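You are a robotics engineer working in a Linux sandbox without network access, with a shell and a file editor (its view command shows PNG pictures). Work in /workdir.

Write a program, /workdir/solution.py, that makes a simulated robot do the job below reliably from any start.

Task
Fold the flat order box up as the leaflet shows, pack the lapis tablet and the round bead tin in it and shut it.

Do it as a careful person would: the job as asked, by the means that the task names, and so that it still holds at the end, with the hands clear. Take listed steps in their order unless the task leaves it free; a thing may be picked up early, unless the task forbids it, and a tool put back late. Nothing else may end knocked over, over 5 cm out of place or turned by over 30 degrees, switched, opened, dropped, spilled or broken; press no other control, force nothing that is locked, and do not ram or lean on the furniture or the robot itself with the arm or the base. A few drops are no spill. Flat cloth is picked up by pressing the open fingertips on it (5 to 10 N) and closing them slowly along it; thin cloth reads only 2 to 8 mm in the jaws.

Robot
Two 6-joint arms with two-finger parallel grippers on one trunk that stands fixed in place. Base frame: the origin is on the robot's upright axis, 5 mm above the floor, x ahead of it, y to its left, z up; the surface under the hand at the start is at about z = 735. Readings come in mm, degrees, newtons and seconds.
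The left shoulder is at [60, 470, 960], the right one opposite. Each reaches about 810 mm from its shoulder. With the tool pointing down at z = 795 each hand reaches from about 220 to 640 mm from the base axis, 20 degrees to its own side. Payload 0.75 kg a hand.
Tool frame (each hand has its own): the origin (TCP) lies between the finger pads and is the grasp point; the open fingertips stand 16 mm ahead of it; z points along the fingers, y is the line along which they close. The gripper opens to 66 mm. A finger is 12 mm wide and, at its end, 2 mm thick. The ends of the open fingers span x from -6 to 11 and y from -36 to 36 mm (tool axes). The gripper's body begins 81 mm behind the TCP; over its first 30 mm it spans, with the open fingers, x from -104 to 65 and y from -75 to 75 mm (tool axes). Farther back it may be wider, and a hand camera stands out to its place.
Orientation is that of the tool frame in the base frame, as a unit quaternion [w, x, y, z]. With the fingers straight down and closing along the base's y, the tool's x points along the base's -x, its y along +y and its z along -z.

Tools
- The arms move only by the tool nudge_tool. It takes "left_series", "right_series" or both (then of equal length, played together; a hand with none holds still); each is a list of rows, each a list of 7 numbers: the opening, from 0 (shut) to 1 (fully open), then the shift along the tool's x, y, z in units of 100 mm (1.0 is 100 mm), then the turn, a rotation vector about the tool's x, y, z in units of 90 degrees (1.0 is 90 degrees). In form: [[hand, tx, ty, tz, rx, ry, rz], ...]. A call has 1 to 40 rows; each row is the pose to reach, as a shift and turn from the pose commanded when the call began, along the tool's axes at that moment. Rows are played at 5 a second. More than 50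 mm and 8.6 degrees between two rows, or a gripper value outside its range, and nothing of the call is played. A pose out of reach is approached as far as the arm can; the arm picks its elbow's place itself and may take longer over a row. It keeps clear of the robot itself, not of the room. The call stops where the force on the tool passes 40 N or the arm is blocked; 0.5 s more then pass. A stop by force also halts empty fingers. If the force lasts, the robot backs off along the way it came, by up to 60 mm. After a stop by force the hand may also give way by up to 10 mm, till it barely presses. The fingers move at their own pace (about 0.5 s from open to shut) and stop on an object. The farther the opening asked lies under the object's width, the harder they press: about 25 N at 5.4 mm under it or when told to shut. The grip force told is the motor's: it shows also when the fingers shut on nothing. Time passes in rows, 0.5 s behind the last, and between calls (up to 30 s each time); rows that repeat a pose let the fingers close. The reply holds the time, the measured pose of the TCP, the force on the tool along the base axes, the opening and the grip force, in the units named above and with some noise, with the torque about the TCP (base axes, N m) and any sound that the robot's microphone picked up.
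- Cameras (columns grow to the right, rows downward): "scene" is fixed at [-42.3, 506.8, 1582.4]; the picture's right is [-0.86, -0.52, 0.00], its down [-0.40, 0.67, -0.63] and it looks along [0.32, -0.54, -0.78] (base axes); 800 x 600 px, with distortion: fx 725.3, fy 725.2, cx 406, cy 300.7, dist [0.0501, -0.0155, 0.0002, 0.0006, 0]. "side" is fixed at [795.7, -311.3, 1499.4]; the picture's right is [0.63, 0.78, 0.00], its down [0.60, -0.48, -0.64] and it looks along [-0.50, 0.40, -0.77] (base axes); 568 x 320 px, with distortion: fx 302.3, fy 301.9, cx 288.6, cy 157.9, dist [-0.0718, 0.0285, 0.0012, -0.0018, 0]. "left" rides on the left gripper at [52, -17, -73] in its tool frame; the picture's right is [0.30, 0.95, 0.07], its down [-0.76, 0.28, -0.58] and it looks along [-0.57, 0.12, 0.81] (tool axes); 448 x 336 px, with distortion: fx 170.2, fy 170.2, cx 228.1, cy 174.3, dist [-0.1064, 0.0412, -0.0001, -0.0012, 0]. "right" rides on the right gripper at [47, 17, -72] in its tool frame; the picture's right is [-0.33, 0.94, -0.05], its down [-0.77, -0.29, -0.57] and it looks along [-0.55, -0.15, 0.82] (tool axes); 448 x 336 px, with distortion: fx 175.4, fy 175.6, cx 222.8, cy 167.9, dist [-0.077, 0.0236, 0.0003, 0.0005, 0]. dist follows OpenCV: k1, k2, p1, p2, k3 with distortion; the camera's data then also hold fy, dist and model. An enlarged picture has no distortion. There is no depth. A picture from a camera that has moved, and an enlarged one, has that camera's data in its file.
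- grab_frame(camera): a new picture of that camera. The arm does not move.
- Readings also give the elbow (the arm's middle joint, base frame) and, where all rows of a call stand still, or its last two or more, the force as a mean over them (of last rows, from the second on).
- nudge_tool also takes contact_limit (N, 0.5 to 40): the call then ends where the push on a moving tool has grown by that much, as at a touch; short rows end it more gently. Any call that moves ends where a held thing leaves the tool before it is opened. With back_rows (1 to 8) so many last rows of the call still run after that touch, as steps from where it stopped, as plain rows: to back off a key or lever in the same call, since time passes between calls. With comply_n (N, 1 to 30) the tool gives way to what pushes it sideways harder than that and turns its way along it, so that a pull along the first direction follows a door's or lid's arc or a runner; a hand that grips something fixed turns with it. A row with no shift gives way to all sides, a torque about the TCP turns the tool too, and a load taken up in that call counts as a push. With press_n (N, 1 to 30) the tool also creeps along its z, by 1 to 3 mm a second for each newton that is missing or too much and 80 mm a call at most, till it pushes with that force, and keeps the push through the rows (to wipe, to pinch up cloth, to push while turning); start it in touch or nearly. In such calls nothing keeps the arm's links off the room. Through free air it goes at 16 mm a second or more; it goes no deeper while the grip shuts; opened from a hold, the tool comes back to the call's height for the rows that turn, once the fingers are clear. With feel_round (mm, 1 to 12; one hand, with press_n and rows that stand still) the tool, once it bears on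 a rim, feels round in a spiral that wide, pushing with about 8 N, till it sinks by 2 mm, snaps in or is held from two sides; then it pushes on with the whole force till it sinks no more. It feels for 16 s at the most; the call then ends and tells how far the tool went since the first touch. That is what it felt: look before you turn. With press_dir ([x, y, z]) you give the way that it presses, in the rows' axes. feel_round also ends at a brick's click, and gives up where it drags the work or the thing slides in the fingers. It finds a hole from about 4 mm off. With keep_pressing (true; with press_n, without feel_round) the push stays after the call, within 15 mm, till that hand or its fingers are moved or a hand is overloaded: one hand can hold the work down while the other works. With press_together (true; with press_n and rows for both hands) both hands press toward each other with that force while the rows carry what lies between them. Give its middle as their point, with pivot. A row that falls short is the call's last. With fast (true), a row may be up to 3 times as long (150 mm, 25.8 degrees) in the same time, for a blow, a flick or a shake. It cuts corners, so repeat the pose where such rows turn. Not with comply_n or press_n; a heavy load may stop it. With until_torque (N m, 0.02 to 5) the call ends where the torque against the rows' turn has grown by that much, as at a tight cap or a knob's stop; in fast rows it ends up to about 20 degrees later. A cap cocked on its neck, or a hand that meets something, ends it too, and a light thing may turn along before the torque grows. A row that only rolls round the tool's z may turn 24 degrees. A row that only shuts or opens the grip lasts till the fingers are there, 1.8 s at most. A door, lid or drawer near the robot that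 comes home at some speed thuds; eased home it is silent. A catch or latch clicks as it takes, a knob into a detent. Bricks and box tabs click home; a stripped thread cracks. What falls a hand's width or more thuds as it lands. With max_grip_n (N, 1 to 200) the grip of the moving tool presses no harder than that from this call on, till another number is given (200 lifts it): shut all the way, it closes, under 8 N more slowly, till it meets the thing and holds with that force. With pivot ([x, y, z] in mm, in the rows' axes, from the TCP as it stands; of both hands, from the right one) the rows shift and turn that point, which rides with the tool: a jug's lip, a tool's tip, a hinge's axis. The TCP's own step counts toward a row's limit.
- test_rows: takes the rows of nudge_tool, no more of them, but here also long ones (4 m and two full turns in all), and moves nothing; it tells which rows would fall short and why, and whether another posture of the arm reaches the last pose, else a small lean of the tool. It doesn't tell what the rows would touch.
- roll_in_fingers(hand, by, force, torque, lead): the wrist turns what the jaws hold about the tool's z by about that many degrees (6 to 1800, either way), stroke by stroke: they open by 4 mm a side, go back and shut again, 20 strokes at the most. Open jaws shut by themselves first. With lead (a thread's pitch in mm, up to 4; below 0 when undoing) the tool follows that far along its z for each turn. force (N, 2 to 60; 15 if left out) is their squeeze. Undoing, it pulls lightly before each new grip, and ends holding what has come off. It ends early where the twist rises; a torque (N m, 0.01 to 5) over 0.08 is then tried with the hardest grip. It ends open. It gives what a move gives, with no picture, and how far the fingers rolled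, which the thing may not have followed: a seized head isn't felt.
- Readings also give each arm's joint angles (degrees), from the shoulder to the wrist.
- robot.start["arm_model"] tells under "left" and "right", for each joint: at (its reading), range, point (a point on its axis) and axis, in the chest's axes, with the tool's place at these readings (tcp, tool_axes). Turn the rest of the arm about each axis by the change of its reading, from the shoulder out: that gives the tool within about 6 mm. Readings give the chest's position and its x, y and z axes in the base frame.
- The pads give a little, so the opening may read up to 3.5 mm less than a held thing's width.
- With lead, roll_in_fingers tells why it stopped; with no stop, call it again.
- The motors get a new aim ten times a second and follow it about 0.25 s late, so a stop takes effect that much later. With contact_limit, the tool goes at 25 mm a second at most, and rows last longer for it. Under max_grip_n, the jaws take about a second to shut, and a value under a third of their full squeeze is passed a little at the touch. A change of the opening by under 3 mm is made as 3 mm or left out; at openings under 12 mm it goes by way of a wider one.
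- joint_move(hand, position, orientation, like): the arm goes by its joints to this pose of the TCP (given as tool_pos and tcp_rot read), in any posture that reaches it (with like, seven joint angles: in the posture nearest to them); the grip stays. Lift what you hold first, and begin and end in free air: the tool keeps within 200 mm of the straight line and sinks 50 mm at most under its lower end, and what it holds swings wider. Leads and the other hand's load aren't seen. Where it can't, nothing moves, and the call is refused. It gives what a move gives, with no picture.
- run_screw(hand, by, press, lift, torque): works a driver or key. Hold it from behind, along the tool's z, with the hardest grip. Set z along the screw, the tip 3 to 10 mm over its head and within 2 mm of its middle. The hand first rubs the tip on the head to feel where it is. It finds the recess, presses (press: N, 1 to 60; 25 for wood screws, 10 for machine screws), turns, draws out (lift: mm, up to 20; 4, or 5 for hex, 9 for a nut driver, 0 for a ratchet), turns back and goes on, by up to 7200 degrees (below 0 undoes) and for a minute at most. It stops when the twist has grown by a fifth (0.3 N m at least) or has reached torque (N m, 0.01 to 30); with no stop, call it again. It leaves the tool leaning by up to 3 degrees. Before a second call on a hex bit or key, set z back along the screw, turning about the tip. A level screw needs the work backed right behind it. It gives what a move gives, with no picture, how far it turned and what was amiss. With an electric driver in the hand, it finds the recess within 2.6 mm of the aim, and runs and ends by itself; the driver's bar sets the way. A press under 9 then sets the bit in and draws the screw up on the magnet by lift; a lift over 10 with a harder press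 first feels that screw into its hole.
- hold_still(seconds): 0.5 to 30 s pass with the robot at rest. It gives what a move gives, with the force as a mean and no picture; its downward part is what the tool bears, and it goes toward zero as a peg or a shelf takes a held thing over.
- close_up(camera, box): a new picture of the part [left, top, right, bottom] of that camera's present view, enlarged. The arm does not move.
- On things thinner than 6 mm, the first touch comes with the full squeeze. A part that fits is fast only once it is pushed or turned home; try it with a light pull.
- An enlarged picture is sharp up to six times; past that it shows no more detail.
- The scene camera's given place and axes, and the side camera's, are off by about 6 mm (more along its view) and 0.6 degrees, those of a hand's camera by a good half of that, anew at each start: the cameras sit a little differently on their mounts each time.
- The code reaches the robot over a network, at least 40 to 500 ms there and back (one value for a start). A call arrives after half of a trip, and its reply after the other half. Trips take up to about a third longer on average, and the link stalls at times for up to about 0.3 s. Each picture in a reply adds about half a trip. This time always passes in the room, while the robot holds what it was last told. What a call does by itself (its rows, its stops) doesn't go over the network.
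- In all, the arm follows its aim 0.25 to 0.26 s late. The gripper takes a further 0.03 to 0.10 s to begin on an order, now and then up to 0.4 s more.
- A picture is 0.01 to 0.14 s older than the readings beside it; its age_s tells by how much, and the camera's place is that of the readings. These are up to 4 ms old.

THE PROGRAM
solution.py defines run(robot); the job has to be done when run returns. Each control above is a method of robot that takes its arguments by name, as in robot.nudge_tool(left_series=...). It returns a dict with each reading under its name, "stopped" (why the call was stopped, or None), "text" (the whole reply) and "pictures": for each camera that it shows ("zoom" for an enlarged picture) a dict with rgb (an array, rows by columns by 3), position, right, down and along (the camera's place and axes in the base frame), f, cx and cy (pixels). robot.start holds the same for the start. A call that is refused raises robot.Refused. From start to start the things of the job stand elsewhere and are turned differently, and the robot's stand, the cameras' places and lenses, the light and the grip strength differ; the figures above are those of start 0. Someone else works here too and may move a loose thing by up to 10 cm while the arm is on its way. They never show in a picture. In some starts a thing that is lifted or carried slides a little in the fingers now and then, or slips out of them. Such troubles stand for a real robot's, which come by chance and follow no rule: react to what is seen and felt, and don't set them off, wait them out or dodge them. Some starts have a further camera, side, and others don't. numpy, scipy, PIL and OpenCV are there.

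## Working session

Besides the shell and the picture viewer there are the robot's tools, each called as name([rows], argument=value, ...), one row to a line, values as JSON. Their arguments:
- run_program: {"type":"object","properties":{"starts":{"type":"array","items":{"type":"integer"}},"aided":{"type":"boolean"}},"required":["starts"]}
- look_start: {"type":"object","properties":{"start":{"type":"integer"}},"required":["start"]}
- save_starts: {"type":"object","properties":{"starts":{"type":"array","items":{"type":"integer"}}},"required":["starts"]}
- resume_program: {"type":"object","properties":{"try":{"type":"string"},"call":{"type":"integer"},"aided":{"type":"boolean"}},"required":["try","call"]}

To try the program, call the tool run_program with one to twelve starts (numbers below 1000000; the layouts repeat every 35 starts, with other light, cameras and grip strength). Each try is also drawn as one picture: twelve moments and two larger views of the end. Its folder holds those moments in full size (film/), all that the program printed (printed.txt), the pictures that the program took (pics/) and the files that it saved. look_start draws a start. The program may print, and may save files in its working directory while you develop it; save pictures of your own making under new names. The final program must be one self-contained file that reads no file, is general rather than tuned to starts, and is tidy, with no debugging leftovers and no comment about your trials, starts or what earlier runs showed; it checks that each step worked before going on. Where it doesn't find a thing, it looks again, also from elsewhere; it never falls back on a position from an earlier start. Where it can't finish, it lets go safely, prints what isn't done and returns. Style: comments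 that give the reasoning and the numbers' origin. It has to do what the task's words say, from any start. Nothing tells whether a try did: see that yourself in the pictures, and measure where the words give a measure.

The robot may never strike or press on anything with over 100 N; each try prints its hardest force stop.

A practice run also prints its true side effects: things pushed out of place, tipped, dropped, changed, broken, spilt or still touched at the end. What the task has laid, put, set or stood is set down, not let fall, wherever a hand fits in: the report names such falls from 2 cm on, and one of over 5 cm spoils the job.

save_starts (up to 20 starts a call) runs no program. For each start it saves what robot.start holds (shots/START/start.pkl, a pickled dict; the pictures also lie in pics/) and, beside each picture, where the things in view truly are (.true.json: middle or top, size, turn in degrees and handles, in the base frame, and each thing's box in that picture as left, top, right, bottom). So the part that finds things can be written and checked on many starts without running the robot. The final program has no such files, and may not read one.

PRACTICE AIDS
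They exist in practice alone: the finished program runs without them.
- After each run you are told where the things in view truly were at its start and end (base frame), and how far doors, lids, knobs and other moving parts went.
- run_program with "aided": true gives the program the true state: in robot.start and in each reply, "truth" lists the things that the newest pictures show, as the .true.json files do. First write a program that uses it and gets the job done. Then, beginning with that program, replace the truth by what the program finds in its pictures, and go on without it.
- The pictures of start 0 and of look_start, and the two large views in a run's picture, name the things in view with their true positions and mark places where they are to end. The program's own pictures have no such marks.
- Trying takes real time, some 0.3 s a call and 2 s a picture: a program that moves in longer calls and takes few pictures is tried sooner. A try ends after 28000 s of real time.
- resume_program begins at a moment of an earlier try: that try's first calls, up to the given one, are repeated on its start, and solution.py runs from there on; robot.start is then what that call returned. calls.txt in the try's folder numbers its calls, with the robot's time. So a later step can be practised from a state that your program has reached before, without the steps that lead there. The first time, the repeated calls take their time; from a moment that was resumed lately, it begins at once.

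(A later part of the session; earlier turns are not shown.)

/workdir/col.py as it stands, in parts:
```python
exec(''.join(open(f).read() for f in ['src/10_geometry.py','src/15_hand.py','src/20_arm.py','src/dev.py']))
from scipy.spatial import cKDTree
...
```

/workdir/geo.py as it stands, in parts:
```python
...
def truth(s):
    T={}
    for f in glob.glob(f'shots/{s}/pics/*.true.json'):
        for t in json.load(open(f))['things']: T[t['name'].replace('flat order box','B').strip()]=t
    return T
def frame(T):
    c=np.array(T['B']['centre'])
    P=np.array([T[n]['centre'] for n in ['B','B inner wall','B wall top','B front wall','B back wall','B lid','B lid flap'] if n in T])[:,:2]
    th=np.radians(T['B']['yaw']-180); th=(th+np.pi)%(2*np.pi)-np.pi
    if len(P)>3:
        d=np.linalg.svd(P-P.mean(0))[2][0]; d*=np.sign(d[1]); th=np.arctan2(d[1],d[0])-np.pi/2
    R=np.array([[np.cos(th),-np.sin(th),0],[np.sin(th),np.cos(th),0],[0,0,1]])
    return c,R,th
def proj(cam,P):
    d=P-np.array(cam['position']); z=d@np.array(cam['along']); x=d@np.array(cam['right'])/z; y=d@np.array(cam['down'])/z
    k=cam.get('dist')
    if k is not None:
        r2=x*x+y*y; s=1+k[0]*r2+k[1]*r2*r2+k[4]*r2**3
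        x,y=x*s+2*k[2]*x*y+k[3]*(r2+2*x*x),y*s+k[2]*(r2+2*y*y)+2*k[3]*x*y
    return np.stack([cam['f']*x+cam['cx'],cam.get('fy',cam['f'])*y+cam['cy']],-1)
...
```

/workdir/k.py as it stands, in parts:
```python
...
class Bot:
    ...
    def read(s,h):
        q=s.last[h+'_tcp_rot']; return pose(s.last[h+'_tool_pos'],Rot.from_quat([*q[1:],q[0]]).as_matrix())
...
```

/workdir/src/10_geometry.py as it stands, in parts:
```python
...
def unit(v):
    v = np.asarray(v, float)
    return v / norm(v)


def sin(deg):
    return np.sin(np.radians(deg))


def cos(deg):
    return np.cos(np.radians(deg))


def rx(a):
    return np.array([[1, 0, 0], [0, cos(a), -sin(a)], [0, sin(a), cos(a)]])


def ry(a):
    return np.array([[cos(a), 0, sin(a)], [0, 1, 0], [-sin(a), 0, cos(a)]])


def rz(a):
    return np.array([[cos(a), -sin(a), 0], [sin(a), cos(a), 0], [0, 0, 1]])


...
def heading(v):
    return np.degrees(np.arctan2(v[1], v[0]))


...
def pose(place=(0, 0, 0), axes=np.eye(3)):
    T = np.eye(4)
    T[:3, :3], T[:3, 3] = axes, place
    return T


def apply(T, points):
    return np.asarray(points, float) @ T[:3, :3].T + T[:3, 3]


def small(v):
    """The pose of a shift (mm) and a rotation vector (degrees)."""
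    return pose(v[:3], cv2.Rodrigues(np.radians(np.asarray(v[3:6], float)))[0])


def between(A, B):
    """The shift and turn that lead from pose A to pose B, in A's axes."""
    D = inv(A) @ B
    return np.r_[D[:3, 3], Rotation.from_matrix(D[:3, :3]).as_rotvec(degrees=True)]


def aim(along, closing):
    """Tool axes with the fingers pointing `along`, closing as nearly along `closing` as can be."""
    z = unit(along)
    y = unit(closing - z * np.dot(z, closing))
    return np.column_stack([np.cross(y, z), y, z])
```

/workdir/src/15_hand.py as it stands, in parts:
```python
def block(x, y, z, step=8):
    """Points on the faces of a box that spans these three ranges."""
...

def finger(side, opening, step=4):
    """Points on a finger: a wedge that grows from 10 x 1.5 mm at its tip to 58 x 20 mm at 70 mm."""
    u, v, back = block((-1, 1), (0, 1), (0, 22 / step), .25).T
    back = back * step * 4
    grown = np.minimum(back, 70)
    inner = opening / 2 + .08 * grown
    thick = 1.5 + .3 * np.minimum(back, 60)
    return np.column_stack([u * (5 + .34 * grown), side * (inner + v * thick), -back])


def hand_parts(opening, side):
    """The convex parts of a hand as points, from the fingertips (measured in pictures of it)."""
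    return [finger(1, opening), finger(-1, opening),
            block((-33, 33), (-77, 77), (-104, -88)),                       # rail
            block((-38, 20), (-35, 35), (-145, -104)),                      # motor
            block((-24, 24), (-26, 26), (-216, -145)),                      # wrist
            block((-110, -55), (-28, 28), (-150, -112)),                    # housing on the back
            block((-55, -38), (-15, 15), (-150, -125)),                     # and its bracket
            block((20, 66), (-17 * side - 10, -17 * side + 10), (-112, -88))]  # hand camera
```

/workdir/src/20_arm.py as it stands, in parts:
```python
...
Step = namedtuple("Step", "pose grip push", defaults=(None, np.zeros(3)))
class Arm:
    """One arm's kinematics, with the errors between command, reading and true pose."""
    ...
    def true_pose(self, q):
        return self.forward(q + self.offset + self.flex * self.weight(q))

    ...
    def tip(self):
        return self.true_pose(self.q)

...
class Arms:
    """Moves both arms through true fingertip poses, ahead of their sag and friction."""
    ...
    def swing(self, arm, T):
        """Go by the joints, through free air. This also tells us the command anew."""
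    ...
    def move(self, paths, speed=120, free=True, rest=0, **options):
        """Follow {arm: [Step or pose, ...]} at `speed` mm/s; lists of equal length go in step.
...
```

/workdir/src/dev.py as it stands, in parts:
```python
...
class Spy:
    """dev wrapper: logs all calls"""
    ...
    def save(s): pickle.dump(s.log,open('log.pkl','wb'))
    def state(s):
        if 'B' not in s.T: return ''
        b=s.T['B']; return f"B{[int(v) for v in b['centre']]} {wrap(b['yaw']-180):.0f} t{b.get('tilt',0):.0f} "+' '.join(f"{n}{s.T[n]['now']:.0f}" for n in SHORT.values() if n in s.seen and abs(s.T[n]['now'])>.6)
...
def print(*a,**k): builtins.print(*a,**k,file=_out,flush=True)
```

```bash
cd /workdir && cat > src/30_box.py <<'EOF'
# ---------------------------------------------------------------- the box

# The blank as it lies flat, in mm from the middle of its floor, measured in pictures of it:
# y runs to the front wall, x to the far side, z up from the table.
CARD = 3.0
SIDE_X, EAR_Y, FRONT_Y, BACK_Y, WING_X = 81.5, 73.3, 76.5, -76.7, 77.0      # creases
WALL = 48.0
LID_Y, FLAP_Y = BACK_Y - WALL, -267.9
FRONT_END, BACK_END = 177.5, -307.0
EAR_IN, EAR_OUT = 84.5, 127.3
SIDES = {-1: "near", 1: "far"}

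# `out` points from the crease at `hinge` out over the panel.
Panel = namedtuple("Panel", "parent hinge out outline")


def mirrored(*half):
    return np.array(half + tuple((-x, y) for x, y in half[::-1]), np.float32)


def make_panels():
    panels = {
        "floor": Panel(None, 0 * Y, Y, mirrored((SIDE_X, BACK_Y), (SIDE_X, FRONT_Y))),
        "front wall": Panel("floor", FRONT_Y * Y, Y, mirrored((82.6, FRONT_Y), (82.6, 124.6))),
        "wall top": Panel("front wall", 124.6 * Y, Y, mirrored((78.3, 124.6), (78.3, 131.4))),
        "inner wall": Panel("wall top", 131.4 * Y, Y, mirrored(
            (78.3, 131.4), (75.5, FRONT_END), (62, FRONT_END), (60, 180.5), (29, 180.5), (27, FRONT_END))),
        "back wall": Panel("floor", BACK_Y * Y, -Y, mirrored((81.3, LID_Y), (81.3, BACK_Y))),
        "lid": Panel("back wall", LID_Y * Y, -Y, mirrored((77.3, FLAP_Y), (77.3, LID_Y))),
        "flap": Panel("lid", FLAP_Y * Y, -Y, mirrored((60.5, BACK_END), (72, FLAP_Y)))}
    for k, name in SIDES.items():
        def shape(*corners):
            return (np.array(corners) * [k, 1])[::k].astype(np.float32)

        panels[name + " side"] = Panel("floor", k * SIDE_X * X, k * X, shape(
            (SIDE_X, -EAR_Y), (129.3, -EAR_Y), (129.3, EAR_Y), (SIDE_X, EAR_Y)))
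        panels[name + " front ear"] = Panel(name + " side", EAR_Y * Y, Y, shape(
            (EAR_IN, EAR_Y), (EAR_OUT, EAR_Y), (EAR_OUT, 113.6), (117.3, 133), (EAR_IN, 133)))
        panels[name + " back ear"] = Panel(name + " side", -EAR_Y * Y, -Y, shape(
            (EAR_IN, -127.6), (117.5, -127.6), (EAR_OUT, -108), (EAR_OUT, -EAR_Y), (EAR_IN, -EAR_Y)))
        panels[name + " wing"] = Panel("lid", k * WING_X * X, k * X, shape(
            (WING_X, -260), (117, -245), (117, -174), (109, -158), (101, -146), (93, -137), (85, -132),
            (WING_X, -131)))
    return panels


PANELS = make_panels()


def rim(outline, step=4):
    """Points along an anticlockwise outline, clear of its corners, and its outward normals there."""
    points, normals = [], []
    for a, b in zip(outline, np.roll(outline, -1, 0)):
        length, along = norm(b - a), unit(b - a)
        for t in np.linspace(2.5, length - 2.5, int((length - 3) / step)):
            points.append([*a + along * t, CARD / 2])
            normals.append([along[1], -along[0], 0])
    return np.array(points), np.array(normals)


RIMS = {name: rim(panel.outline) for name, panel in PANELS.items()}


def creased(name, angle):
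    """How a fold of `angle` degrees moves a panel against its parent."""
    panel = PANELS[name]
    hinge = panel.hinge + CARD / 2 * Z
    turn = rx(angle * panel.out[1]) if panel.out[1] else ry(-angle * panel.out[0])
    return pose(hinge - turn @ hinge, turn)


class Box:
    """Where the box stands and how far each crease is folded."""

    def __init__(self, frame, angles=None):
        self.frame = frame
        self.angles = dict(angles or dict.fromkeys(PANELS, 0.0))

    def folded(self, changes):
        return Box(self.frame, {**self.angles, **changes})

    def moved(self, x, y, turn, z=0.0):
        return Box(self.frame @ pose([x, y, z], rz(turn)), self.angles)

    def places(self):
        """For each panel, the pose that takes its flat coordinates into the base frame."""
        places = {None: self.frame}
        for name, panel in PANELS.items():
            places[name] = places[panel.parent] @ creased(name, self.angles[name])
        del places[None]
        return places


EOF
cat > col2.py <<'EOF'
from geo import *
np.set_printoptions(precision=2,suppress=True,linewidth=200)
C=[];M=[]
for s in range(20):
    T=truth(s); c,R,th=frame(T); d=pickle.load(open(f'shots/{s}/start.pkl','rb'))
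    for n,cam in d['pictures'].items():
        im=cv2.GaussianBlur(cam['rgb'].astype(np.float32),(0,0),1)+8; H,W=im.shape[:2]
        def samp(P):
            P=np.array(P)@R.T+c; ok=(P-cam['position'])@cam['along']>.55*np.linalg.norm(P-cam['position'],axis=1)
            u=proj(cam,P).round().astype(int); ok&=(u[:,0]>0)&(u[:,0]<W)&(u[:,1]>0)&(u[:,1]<H); return im[u[ok,1],u[ok,0]]
        a=samp([(x,y,0) for x in range(-70,71,20) for y in range(-260,170,20)]); b=samp([(x,y,0) for x in(-140,140) for y in range(-300,180,20)]+[(x,-320,0) for x in range(-100,100,20)])
        a=a[a[:,0]>110]; b=b[b[:,1]>b[:,0]*1.08]
        if len(a)>20 and len(b)>10:
            f=lambda v:[v[0],v[1],np.log(v[0]/v[1]),np.log(v[0]/v[2]),np.log(v[1]/v[2])]
            C.append(f(np.median(a,0)));M.append(f(np.median(b,0)))
C=np.array(C);M=np.array(M)
for A in(C,M,C-M): print(np.percentile(A,[0,5,50,95,100],axis=0))
EOF
python3 col2.py
```

```text
[[148.32 128.64  -0.01   0.14   0.  ]
 [156.86 141.54   0.03   0.18   0.08]
 [196.46 172.54   0.13   0.3    0.18]
 [227.88 203.43   0.22   0.46   0.3 ]
 [241.11 219.59   0.31   0.57   0.34]]
[[ 51.94  72.28  -0.5   -0.41  -0.11]
 [ 65.01  82.94  -0.4   -0.38  -0.06]
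 [ 83.77 113.02  -0.27  -0.22   0.06]
 [107.21 135.53  -0.15  -0.06   0.16]
 [128.12 151.28  -0.1   -0.03   0.2 ]]
[[ 70.68  25.09   0.24   0.32   0.01]
 [ 80.32  37.01   0.3    0.43   0.04]
 [107.58  57.5    0.41   0.52   0.12]
 [141.74  87.57   0.52   0.62   0.2 ]
 [154.44 104.15   0.59   0.7    0.24]]
```

```bash
cd /workdir && cat > src/35_vision.py <<'EOF'
# ---------------------------------------------------------------- pictures


class View:
    """A picture and the camera that took it."""

    def __init__(self, picture, arm=None):
        self.rgb = cv2.GaussianBlur(picture["rgb"].astype(np.float32), (0, 0), .7) + 8
        self.focal = np.array([picture["f"], picture.get("fy", picture["f"])])
        self.centre = np.array([picture["cx"], picture["cy"]])
        self.dist = np.zeros(5) if picture.get("dist") is None else picture["dist"]
        self.size = np.array(self.rgb.shape[1::-1])
        axes = np.column_stack([picture["right"], picture["down"], picture["along"]])
        self.pose = pose(picture["position"], Rotation.from_matrix(axes).as_matrix())
        self.arm = arm
        if arm:
            self.q, self.opening, self.pose = arm.q, arm.width, arm.tip @ arm.mount

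    def pixels(self, points, camera=None):
        p = apply(inv(self.pose if camera is None else camera), points)
        x, y = (np.clip(p[..., i] / np.maximum(p[..., 2], 1), -3, 3) for i in (0, 1))
        k1, k2, p1, p2, k3 = self.dist
        r2 = x * x + y * y
        bent = np.minimum(r2, 1.5 * norm(self.centre / self.focal) ** 2)   # the model holds in view only
        scale = 1 + bent * (k1 + bent * (k2 + bent * k3))
        return self.centre + self.focal * np.stack([x * scale + 2 * p1 * x * y + p2 * (r2 + 2 * x * x),
                                                    y * scale + 2 * p2 * x * y + p1 * (r2 + 2 * y * y)], -1)

    def colours(self, pixels):
        """Red, green and blue at these pixels; outside the picture a neutral black."""
        found = cv2.remap(self.rgb, pixels.astype(np.float32).reshape(len(pixels), -1, 2), None,
                          cv2.INTER_LINEAR, borderValue=(1, 1, 1))
        return np.moveaxis(found.reshape(*pixels.shape[:-1], 3), -1, 0)

    def across(self, points, along, outward):
        """Pixels of points on edges that run `along`, and the picture's normals of these edges."""
        at = self.pixels(points)
        normals = (self.pixels(points + along) - at)[:, ::-1] * [1, -1]
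        normals /= norm(normals, axis=1, keepdims=True) + 1e-9
        return at, normals * np.sign((normals * (self.pixels(points + outward) - at)).sum(1, keepdims=True))

    def find_edges(self, at, normals, reach, judge):
        """Search `reach` pixels along the normals for the sharpest step that `judge` accepts."""
        steps = np.arange(-reach - 3, reach + 3.1, .5)
        rgb = self.colours(at[:, None] + normals[:, None] * steps[:, None])
        slope = abs(rgb[:2, :, 5:-7] - rgb[:2, :, 7:-5]).sum(0)
        merit = slope * judge(rgb[:, :, :-12], rgb[:, :, 12:]) * (np.minimum(rgb[0, :, :-12], rgb[0, :, 12:]) > 8)
        rows, best = np.arange(len(at)), merit.argmax(1).clip(1, slope.shape[1] - 2)
        before, peak, after = (slope[rows, best + i] for i in (-1, 0, 1))
        shift = steps[6:-6][best] + np.clip((after - before) / (4 * peak - 2 * before - 2 * after + 1e-6), -1, 1) / 2
        return at + normals * shift[:, None], merit[rows, best] > 14


def warmth(rgb):
    """Above zero for card and below it for the green mat; they differ by 0.3 or more in any light."""
    return np.log(rgb[0] / np.sqrt(rgb[1] * rgb[2]))


def card_on_mat(inside, outside):
    return (warmth(inside) > np.maximum(warmth(outside) + .2, .03)) & (outside[1] > 1.05 * outside[0])


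def finger_on_anything(inside, outside):
    return (inside.max(0) < 110) & (outside[1] > 1.4 * inside[1])


def slab(name):
    outline = PANELS[name].outline
    return [np.column_stack([outline, np.full(len(outline), z)]) for z in (0, CARD)]


def paint(size, polygons):
    mask = np.zeros(size[::-1], np.uint8)
    for polygon in polygons:
        cv2.fillPoly(mask, [np.round(polygon * 16).astype(np.int32)], 1, shift=4)
    return mask


def box_mask(view, box):
    return paint(view.size, [view.pixels(apply(T, face)) for name, T in box.places().items() for face in slab(name)])


def lookup(mask, pixels):
    at = np.clip(np.round(pixels).astype(int), 0, np.array(mask.shape[1::-1]) - 1)
    return mask[at[..., 1], at[..., 0]]


class Outline:
    """The places in a picture where the box's edges stand against the mat."""

    def __init__(self, view, box, reach):
        self.view, self.points = view, {}
        mask = box_mask(view, box)
        found, normals = [np.zeros((0, 2))], [np.zeros((0, 2))]
        self.expected = 0
        for name, T in box.places().items():
            points, out = RIMS[name]
            sight = apply(inv(T), view.pose[:3, 3]) - points
            # Of a cut edge's two borders, the outline is the one between a seen and an unseen face.
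            face = -np.sign((sight * out).sum(1) * sight[:, 2])[:, None] * Z
            points = points + face * CARD / 2
            at, normal = view.across(apply(T, points), np.cross(out, Z) @ T[:3, :3].T, (out + face) @ T[:3, :3].T)
            bare = (lookup(mask, at + 3 * normal) + lookup(mask, at + 5 * normal) == 0)
            bare &= ((at > 4) & (at < view.size - 5)).all(1)
            if bare.any():
                edge, good = view.find_edges(at[bare], normal[bare], reach, card_on_mat)
                self.points[name] = points[bare][good]
                self.expected += bare.sum()
                found.append(edge[good])
                normals.append(normal[bare][good])
        self.found, self.normals = np.vstack(found), np.vstack(normals)

    def misses(self, places, camera=None):
        """Pixels by which a box in these places would miss the edges found."""
        points = np.vstack([np.zeros((0, 3))] + [apply(places[name], p) for name, p in self.points.items()])
        return ((self.view.pixels(points, camera) - self.found) * self.normals).sum(1)


def fit_camera(view, box, reaches=(16, 8, 4, 2)):
    """Move the view's camera until the box's outline fits. Gives the number of edge points that
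    agree and how well they fix the camera (an information matrix of `small` changes)."""
    places = box.places()
    for reach in reaches:
        outline = Outline(view, box, reach)
        fit = least_squares(lambda v: np.r_[outline.misses(places, view.pose @ small(v)), v / np.repeat([20, 4], 3)],
                            np.zeros(6), loss="cauchy", f_scale=reach / 5, max_nfev=25)
        view.pose = view.pose @ small(fit.x)
    return (abs(fit.fun[:-6]) < .7).sum(), fit.jac.T @ fit.jac


# The table as seen from above, in cells of 5 mm, over all that the arms can reach.
CELL, CORNER = 5, np.array([0, -800])
CELLS = np.stack(np.meshgrid(np.arange(0, 900, CELL), np.arange(0, 1500, CELL)), -1) + CORNER


def cell_of(points):
    return (np.asarray(points)[..., :2] - CORNER) / CELL


def from_above(view, height, cells=CELLS):
    return view.colours(view.pixels(np.dstack([cells, np.full(cells.shape[:2], height)])))


def find_blank(view, height, angles=None):
    """The best place for the box's shape in this picture, with card inside it and mat around."""
    rgb = from_above(view, height)
    card = ((warmth(rgb) > .05) & (rgb[0] > 110)).astype(np.float32)
    mat = ((rgb[1] > 1.09 * rgb[0]) & (rgb[1] > 55)).astype(np.float32)
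    best = 0, None
    for turn in range(-180, 180, 5):
        shape = Box(pose(axes=rz(turn)), angles)
        inside = paint((141, 141), [apply(T, slab(name)[0])[:, :2] / CELL + 70 for name, T in shape.places().items()])
        ring = cv2.dilate(inside, np.ones((9, 9))) - inside
        score = cv2.filter2D(card - mat, -1, inside / inside.sum(), borderType=cv2.BORDER_CONSTANT)
        score *= cv2.filter2D(mat, -1, ring / ring.sum(), borderType=cv2.BORDER_CONSTANT)
        if score.max() > best[0]:
            best = score.max(), Box(pose([*CELLS.reshape(-1, 2)[score.argmax()], height], rz(turn)), angles)
    return best


def finger_edges(opening):
    """Points on the long edges and the end of both fingers, with each edge's direction and the
    normals of the two faces that meet in it."""
    edges = []
    for side in (1, -1):
        def corner(u, v, back):
            return np.array([u * (5 + .34 * back), side * (opening / 2 + .08 * back + v * (1.5 + .3 * back)), -back])

        flat = [[0, -side, -.08], [0, side, .38]]
        for v in (0, 1):
            edges += [(corner(u, v, 0), X, flat[v], Z) for u in np.linspace(-.7, .7, 5)]
            edges += [(corner(u, v, back), corner(u, v, 1) - corner(u, v, 0), flat[v], [u, 0, .34])
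                      for u in (1, -1) for back in range(3, 22, 2)]
    return np.array(edges).transpose(1, 0, 2)


EOF
cat > tv1.py <<'EOF'
exec(''.join(open('src/'+f).read() for f in['10_geometry.py','15_hand.py','20_arm.py','30_box.py','35_vision.py']))
import geo,pickle,time
for s in range(20):
    T=geo.truth(s); c,R,th=geo.frame(T); d=pickle.load(open(f'shots/{s}/start.pkl','rb')); o=[]
    for n in('scene','side','left','right'):
        v=View(d['pictures'][n]); P=v.pose; t=time.time(); sc,b=find_blank(v,740); t1=time.time()
        if b is None: o.append('none'); continue
        k,I=fit_camera(v,b); F=P@inv(v.pose)@b.frame
        o.append(f"{sc:.2f} e{norm(b.frame[:2,3]-c[:2]):3.0f} n{k:3d} e{norm(F[:3,3]-c):3.0f}")
    print(s,' | '.join(o))
print(t1-t,time.time()-t1)
EOF
python3 tv1.py
```

```text
0 0.48 e 10 n204 e  7 | 0.64 e  6 n245 e  7 | 0.04 e750 n130 e804 | 0.42 e 11 n214 e 10
1 0.85 e  2 n303 e  3 | 0.78 e  6 n290 e  8 | 0.18 e 19 n 76 e 17 | 0.65 e 23 n271 e 16
2 0.84 e  7 n296 e 20 | 0.54 e134 n133 e116 | 0.09 e109 n 49 e102 | 0.57 e  9 n238 e  6
3 0.67 e 22 n240 e  9 | 0.69 e  9 n247 e 18 | 0.32 e 30 n117 e 45 | 0.49 e  6 n223 e 10
4 0.68 e 24 n261 e 19 | 0.44 e  8 n237 e  4 | 0.32 e 10 n179 e 15 | 0.61 e 10 n257 e  6
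5 0.50 e  4 n265 e 10 | 0.58 e 11 n223 e 15 | 0.12 e511 n  0 e511 | 0.37 e 25 n189 e 35
6 0.60 e 15 n246 e 11 | 0.76 e 13 n281 e  9 | 0.17 e 61 n 23 e 56 | 0.45 e 13 n196 e  9
7 0.83 e 11 n304 e 11 | 0.87 e 20 n293 e 20 | 0.10 e 82 n 20 e 75 | 0.65 e 16 n281 e 15
8 0.42 e 17 n204 e 17 | 0.38 e  6 n226 e  8 | 0.08 e128 n 22 e122 | 0.34 e 17 n192 e 12
9 0.77 e 41 n282 e 21 | 0.82 e  5 n277 e  1 | 0.10 e707 n493 e696 | 0.44 e122 n 74 e145
10 0.74 e  1 n272 e 11 | 0.39 e 14 n169 e 11 | 0.24 e 18 n143 e 24 | 0.40 e 11 n182 e  9
11 0.89 e 29 n294 e 29 | 0.49 e  8 n217 e  9 | 0.07 e766 n161 e730 | 0.70 e 11 n261 e  7
12 0.59 e 13 n234 e  4 | 0.49 e  3 n200 e  4 | 0.17 e 59 n 25 e120 | 0.54 e 21 n208 e 15
13 0.50 e 18 n212 e  7 | 0.60 e  6 n217 e  6 | 0.20 e610 n458 e596 | 0.26 e  5 n155 e  4
14 0.58 e 10 n250 e 10 | 0.52 e 27 n245 e 17 | 0.13 e 48 n 37 e 53 | 0.41 e 26 n207 e 16
15 0.87 e 17 n293 e 23 | 0.78 e 17 n296 e  6 | 0.15 e 22 n115 e 27 | 0.60 e 15 n238 e 10
16 0.62 e  9 n276 e 12 | 0.34 e 14 n134 e  3 | 0.14 e660 n502 e658 | 0.38 e 36 n155 e 29
17 0.62 e  6 n258 e 10 | 0.62 e  5 n266 e  8 | 0.11 e 81 n  9 e 85 | 0.50 e 36 n232 e 25
18 0.60 e  5 n224 e 14 | 0.62 e 11 n225 e 11 | 0.30 e 27 n130 e 21 | 0.43 e136 n 79 e137
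19 0.85 e  5 n304 e  7 | 0.28 e144 n104 e120 | 0.12 e 46 n 55 e 27 | 0.60 e 40 n246 e 29
0.5275397300720215 0.07192301750183105
```

```bash
cd /workdir && python3 - <<'EOF'
s=open('src/35_vision.py').read()
a=s.index("class Outline:"); b=s.index("# The table as seen")
s=s[:a]+'''class Outline:
    """Edges found in a picture, and the points of a model that belong on them."""

    def __init__(self, view, places):
        self.view, self.places, self.points = view, places, {}
        self.found, self.normals = np.zeros((2, 0, 2))

    def search(self, name, points, at, normals, reach, judge):
        if len(points):
            found, good = self.view.find_edges(at, normals, reach, judge)
            self.points[name] = points[good]
            self.found, self.normals = np.vstack([self.found, found[good]]), np.vstack([self.normals, normals[good]])

    def misses(self, places=None, camera=None):
        """Pixels by which the model would miss the edges from these places or this camera."""
        places = places or self.places
        points = np.vstack([np.zeros((0, 3))] + [apply(places[name], p) for name, p in self.points.items()])
        return ((self.view.pixels(points, camera) - self.found) * self.normals).sum(1)


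def box_outline(view, box, reach):
    """Where the box's edges stand against the mat."""
    outline, mask = Outline(view, box.places()), box_mask(view, box)
    for name, T in outline.places.items():
        points, out = RIMS[name]
        sight = apply(inv(T), view.pose[:3, 3]) - points
        # Of a cut edge's two borders, the outline is the one between a seen and an unseen face.
        face = -np.sign((sight * out).sum(1) * sight[:, 2])[:, None] * Z
        points = points + face * CARD / 2
        at, normals = view.across(apply(T, points), np.cross(out, Z) @ T[:3, :3].T, (out + face) @ T[:3, :3].T)
        bare = lookup(mask, at + 3 * normals) + lookup(mask, at + 5 * normals) == 0
        bare &= ((at > 4) & (at < view.size - 5)).all(1)
        outline.search(name, points[bare], at[bare], normals[bare], reach, card_on_mat)
    return outline


def finger_outline(view, reach):
    """Where the ends of its own fingers show in a hand camera whose pose is told from them."""
    edges = []
    for side in (1, -1):
        flats = [0, -side, -FINGER_GAP], [0, side, FINGER_GAP + FINGER_THICKENS]
        for v, flat in enumerate(flats):
            edges += [(on_finger(side, view.opening, u, v, 0), X, flat, Z) for u in np.linspace(-.7, .7, 5)]
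            for u in (1, -1):
                edge = on_finger(side, view.opening, u, v, np.arange(3, 22, 2))
                edges += [(point, edge[1] - edge[0], flat, [u, 0, FINGER_WIDENS]) for point in edge]
    points, along, one, other = np.array(edges).transpose(1, 0, 2)
    sight = view.pose[:3, 3] - points
    bare = (sight * one).sum(1) * (sight * other).sum(1) < 0
    outline = Outline(view, {"hand": np.eye(4)})
    outline.search("hand", points[bare], *view.across(points[bare], along[bare], (one + other)[bare]),
                   reach, finger_on_anything)
    return outline


def fit_camera(view, outline_within, reaches=(16, 8, 4, 2), doubt=(20, 4)):
    """Move the view's camera, by about `doubt` mm and degrees at most, until an outline fits.
    Gives the number of edge points that agree and the covariance of the camera's pose."""
    first = view.pose
    shift = np.zeros(6)
    for reach in reaches:
        outline = outline_within(reach)
        fit = least_squares(lambda v: np.r_[outline.misses(camera=first @ small(v)), v / np.repeat(doubt, 3)],
                            shift, loss="cauchy", f_scale=reach / 4, max_nfev=25)
        shift, view.pose = fit.x, first @ small(fit.x)
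    return (abs(fit.fun[:-6]) < .7).sum(), inv(fit.jac.T @ fit.jac + np.diag(np.repeat(doubt, 3) ** -2.))


'''+s[b:s.index("def find_blank")]+'''def find_box(view, height, angles=None):
    """The best place for the box's shape in a picture, with card inside it and mat around it,
    for either way round. Each comes with a score between 0 and 1."""
    rgb = from_above(view, height)
    card = ((warmth(rgb) > .05) & (rgb[0] > 110)).astype(np.float32)
    mat = ((rgb[1] > 1.09 * rgb[0]) & (rgb[1] > 55)).astype(np.float32)
    found = []
    for turn in range(-90, 270, 5):
        shape = Box(pose(axes=rz(turn)), angles)
        inside = paint((141, 141), [apply(T, slab(name)[0])[:, :2] / CELL + 70 for name, T in shape.places().items()])
        ring = cv2.dilate(inside, np.ones((9, 9))) - inside
        score = cv2.filter2D(card - mat, -1, inside / inside.sum(), borderType=cv2.BORDER_CONSTANT)
        score *= cv2.filter2D(mat, -1, ring / ring.sum(), borderType=cv2.BORDER_CONSTANT)
        found.append((score.max(), Box(pose([*CELLS.reshape(-1, 2)[score.argmax()], height], rz(turn)), angles)))
    return [max(half, key=lambda scored: scored[0]) for half in (found[:36], found[36:])]


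# ---------------------------------------------------------------- calibration

# A hand camera's pose as measured against the blank while it lay in its place number `lie`,
# or, with no `lie`, against its own fingers.
Sighting = namedtuple("Sighting", "arm q lie camera weight")

# How far each error may be expected to go: joint offsets, flex per N m, the camera's mount.
ERROR_SIZES = np.array([2, 2, 2, 2, 2, 2, .01, .08, .25, 1, 1, 1, 3, 3, 4, .5, .5, .5])
# What the errors leave unexplained at the fingertips, in mm and degrees.
ARM_SCATTER, FINGER_SCATTER = np.repeat([.6, .15], 3), np.repeat([.2, 1.], 3)


class Calibration:
    """Finds the errors of the arms' readings, with the flat blank as the target."""

    def __init__(self, arms, start):
        self.arms, self.sightings, self.lies = arms, [], []
        for arm in arms:
            arm.mount = inv(arm.read) @ View(start["pictures"][arm.name]).pose
        self.mounts = [arm.mount for arm in arms]
        self.errors = np.zeros((2, len(ERROR_SIZES)))

    def add(self, view, target, covariance):
        """Note a fitted view of the blank in frame `target`, or of the fingers if that is None."""
        lever = inv(view.arm.mount)[:3, 3]
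        to_camera = np.block([[np.eye(3), np.cross(np.eye(3), np.radians(lever))], [np.zeros((3, 3)), np.eye(3)]])
        scatter = to_camera * (FINGER_SCATTER if target is None else ARM_SCATTER)
        weight = inv(np.linalg.cholesky(covariance / 4 + scatter @ scatter.T))
        if target is None:
            self.sightings.append(Sighting(view.arm, view.q, None, view.pose, weight))
        else:
            self.sightings.append(Sighting(view.arm, view.q, len(self.lies) - 1, inv(target) @ view.pose, weight))

    def solve(self):
        """Set the arms' errors to fit all sightings; gives the blank's present frame."""
        def adopt(values):
            self.errors = values[:self.errors.size].reshape(2, -1)
            for arm, mount, errors in zip(self.arms, self.mounts, self.errors * ERROR_SIZES):
                arm.offset, arm.flex, arm.mount = errors[:6], errors[6:12], mount @ small(errors[12:])
            height, *lies = values[self.errors.size:]
            self.lies = [pose([x, y, height], rz(turn)) for x, y, turn in np.reshape(lies, (-1, 3))]

        def misses(values):
            adopt(values)
            return np.concatenate([self.errors.ravel()] + [s.weight @ between(
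                s.camera, s.arm.mount if s.lie is None else inv(self.lies[s.lie]) @ s.arm.true_pose(s.q) @ s.arm.mount)
                for s in self.sightings])

        first = np.r_[self.errors.ravel(), self.lies[-1][2, 3],
                      np.ravel([[*T[:2, 3], heading(T[:, 0])] for T in self.lies])]
        fit = least_squares(lambda change: misses(first + change), 0 * first, diff_step=None, loss="soft_l1",
                            f_scale=2, max_nfev=30, ftol=1e-4)
        self.misses = misses(first + fit.x)[self.errors.size:].reshape(-1, 6)
        return self.lies[-1]


'''
open('src/35_vision.py','w').write(s)
s=open('src/15_hand.py').read()
a=s.index("def finger("); b=s.index("def hand_parts")
s=s[:a]+'''# A finger is a wedge, 10 by 1.5 mm at its tip. Per mm back from there, its half width, its
# thickness and the gap at its inner face grow by this much (measured in pictures of it).
FINGER_WIDENS, FINGER_THICKENS, FINGER_GAP = .34, .3, .08


def on_finger(side, opening, across, through, back):
    """A finger's point, `across` its width (-1 to 1) and `through` its thickness (0 to 1)."""
    grown = np.minimum(back, 65)
    y = opening / 2 + FINGER_GAP * grown + through * (1.5 + FINGER_THICKENS * grown)
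    return np.stack([across * (5 + FINGER_WIDENS * grown), side * y, -back], -1)


def finger(side, opening):
    across, through, back = block((-1, 1), (0, 1), (0, 5.5), .5).T
    return on_finger(side, opening, across, through, 16 * back)


'''+s[b:]
open('src/15_hand.py','w').write(s)
EOF
cat > c1.py <<'EOF'
def run(robot):
    r=Spy(robot); A=Arms(r); L,R=A.both; C=Calibration(A.both,robot.start)
    cands=[]
    for n,p in robot.start['pictures'].items():
        for sc,b in find_box(View(p),738):
            if sc>.25:
                v=View(p); k,_=fit_camera(v,lambda reach:box_outline(v,b,reach)); cands.append((k,b))
    box=max(cands,key=lambda c:c[0])[1]; C.lies.append(box.frame); D=[]
    def axes(arm,lean,tilt,yaw): return rz(yaw*arm.side)@ry(tilt)@aim([0,-arm.side*sin(lean),-cos(lean)],arm.side*X)
    def sight(arm,T,coarse):
        try: A.swing(arm,T)
        except robot.Refused as e: print('refused',e,arm.solve(T)); return
        v=View(r.grab_frame(camera=arm.name)['pictures'][arm.name],arm); P=v.pose; b=Box(C.lies[-1])
        k,cov=fit_camera(v,lambda reach:box_outline(v,b,reach),(24,16,8,4,2))
        print(r.n,arm.name,arm.q,k,between(P,v.pose),np.sqrt(np.diag(cov)))
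        if k>80: C.add(v,b.frame,cov); C.solve() if coarse else 0
    try:
        for arm in A.both: A.move({arm:Step(pose([0,0,max(0,1000-arm.tip[2,3])])@arm.tip,66)})
        for p,a in(((380,330,980),(10,0,0)),((330,200,1000),(0,15,60)),((330,350,900),(30,-15,20))):
            for arm in A.both: sight(arm,pose(np.array(p)*[1,arm.side,1],axes(arm,*a)),1)
        B=C.lies[-1]; print('B',B[:3,3],heading(B[:,0]),r.state())
        for arm in A.both:
            e=arm.side
            for p,a in(((-80,110,60),(0,0,0)),((90,110,60),(10,0,0)),((0,30,80),(40,0,0)),((-60,100,100),(15,30,0)),((60,100,90),(10,-35,0)),((0,150,100),(0,0,90)),((0,200,150),(30,0,-30))):
                sight(arm,B@pose(np.array(p)*[1,e,1],axes(arm,*a)),0)
                if a[0]==40:
                    for w in(20,66):
                        A.move({arm:Step(arm.goal,w)},rest=3)
                        pic=r.close_up(camera=arm.name,box=[130,80,330,230])['pictures']['zoom']; v=View(pic,arm); v.pose=P=C.mounts[arm is R]
                        k,cov=fit_camera(v,lambda reach:finger_outline(v,reach),(20,10,5,3),(4,.5)); print(' fingers',arm.width,k,between(P,v.pose),'tip in cam',inv(v.pose)[:3,3])
                        C.add(v,None,cov)
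            A.swing(arm,pose([330,e*350,900],axes(arm,20,0,0)))
        B=C.solve(); r.grab_frame(camera='side'); F=r.frame(0); print('B',B[:3,3],heading(B[:,0]),'true',F[:2,3],r.T['B']['foot_top_z'],heading(F[:,0])); print(C.errors); print(abs(C.misses).max(1))
        pickle.dump(([(s.arm.name,)+s[1:] for s in C.sightings],C.mounts,B,[(a.offset,a.flex,a.mount) for a in A.both]),open('cal.pkl','wb'))
    finally: r.save()
EOF
cat src/[123]*.py src/dev.py c1.py > solution.py; python3 - <<'EOF'
exec(''.join(open('src/'+f).read() for f in['10_geometry.py','15_hand.py','20_arm.py','30_box.py','35_vision.py']))
import pickle
np.set_printoptions(precision=1,suppress=True,linewidth=200)
E={'left':[],'right':[]}
for s in range(20):
    d=pickle.load(open(f'shots/{s}/start.pkl','rb')); arms=[Arm(n,d) for n in('left','right')]; C=Calibration(arms,d)
    for a in arms:
        v=View(d['pictures'][a.name],a); v.pose=a.mount; k,cov=fit_camera(v,lambda reach:finger_outline(v,reach),(12,6,3,2),(4,.5)); E[a.name].append([k,*between(a.mount,v.pose)])
for n in E: print(n,np.mean(E[n],0),np.std(E[n],0),np.array(E[n])[:,0])
print(np.sqrt(np.diag(cov)))
EOF
```

```text
left [33.9 -1.7 -5.5  4.3 -4.6 -0.1 -0.7] [6.7 1.6 2.9 5.1 2.3 0.  1.4] [36. 37. 39. 39. 38.  8. 38. 29. 39. 36. 33. 36. 30. 34. 36. 38. 34. 32. 36. 30.]
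right [34.8  1.1 -5.4  2.5 -5.1  0.3  0.9] [3.9 3.2 3.1 4.3 1.8 1.3 0.4] [37. 36. 35. 37. 33. 21. 33. 37. 36. 37. 39. 37. 40. 36. 32. 33. 36. 32. 36. 32.]
[0.8 0.7 0.7 0.5 0.4 0.2]
```

```bash
cd /workdir && ls && wc -l src/* *.py
```

```text
c1.py
cal1.py
cal2.py
col.py
col2.py
d.py
e1.py
e2.py
e3.py
e4.py
e5.py
e6.py
e7.py
e8.py
fake.py
geo.py
k.py
kin0.py
kin1.py
last.sh
lib0.py
log.pkl
mk.sh
mont.py
out.txt
p1.py
pics
rect.py
runs
sag.py
sag2.py
shots
solution.py
src
start0
stiff.py
tmp
top.py
top2.py
tv1.py
    83 src/10_geometry.py
    37 src/15_hand.py
   229 src/20_arm.py
    93 src/30_box.py
   241 src/35_vision.py
    42 src/dev.py
    35 c1.py
    15 cal1.py
    22 cal2.py
    24 col.py
    17 col2.py
     3 d.py
    18 e1.py
    14 e2.py
    18 e3.py
    30 e4.py
    29 e5.py
    18 e6.py
    17 e7.py
    21 e8.py
    26 fake.py
    32 geo.py
    84 k.py
    51 kin0.py
    25 kin1.py
    59 lib0.py
    15 mont.py
    65 p1.py
    14 rect.py
    16 sag.py
    24 sag2.py
   760 solution.py
    16 stiff.py
    16 top.py
    20 top2.py
    11 tv1.py
  2240 total
```

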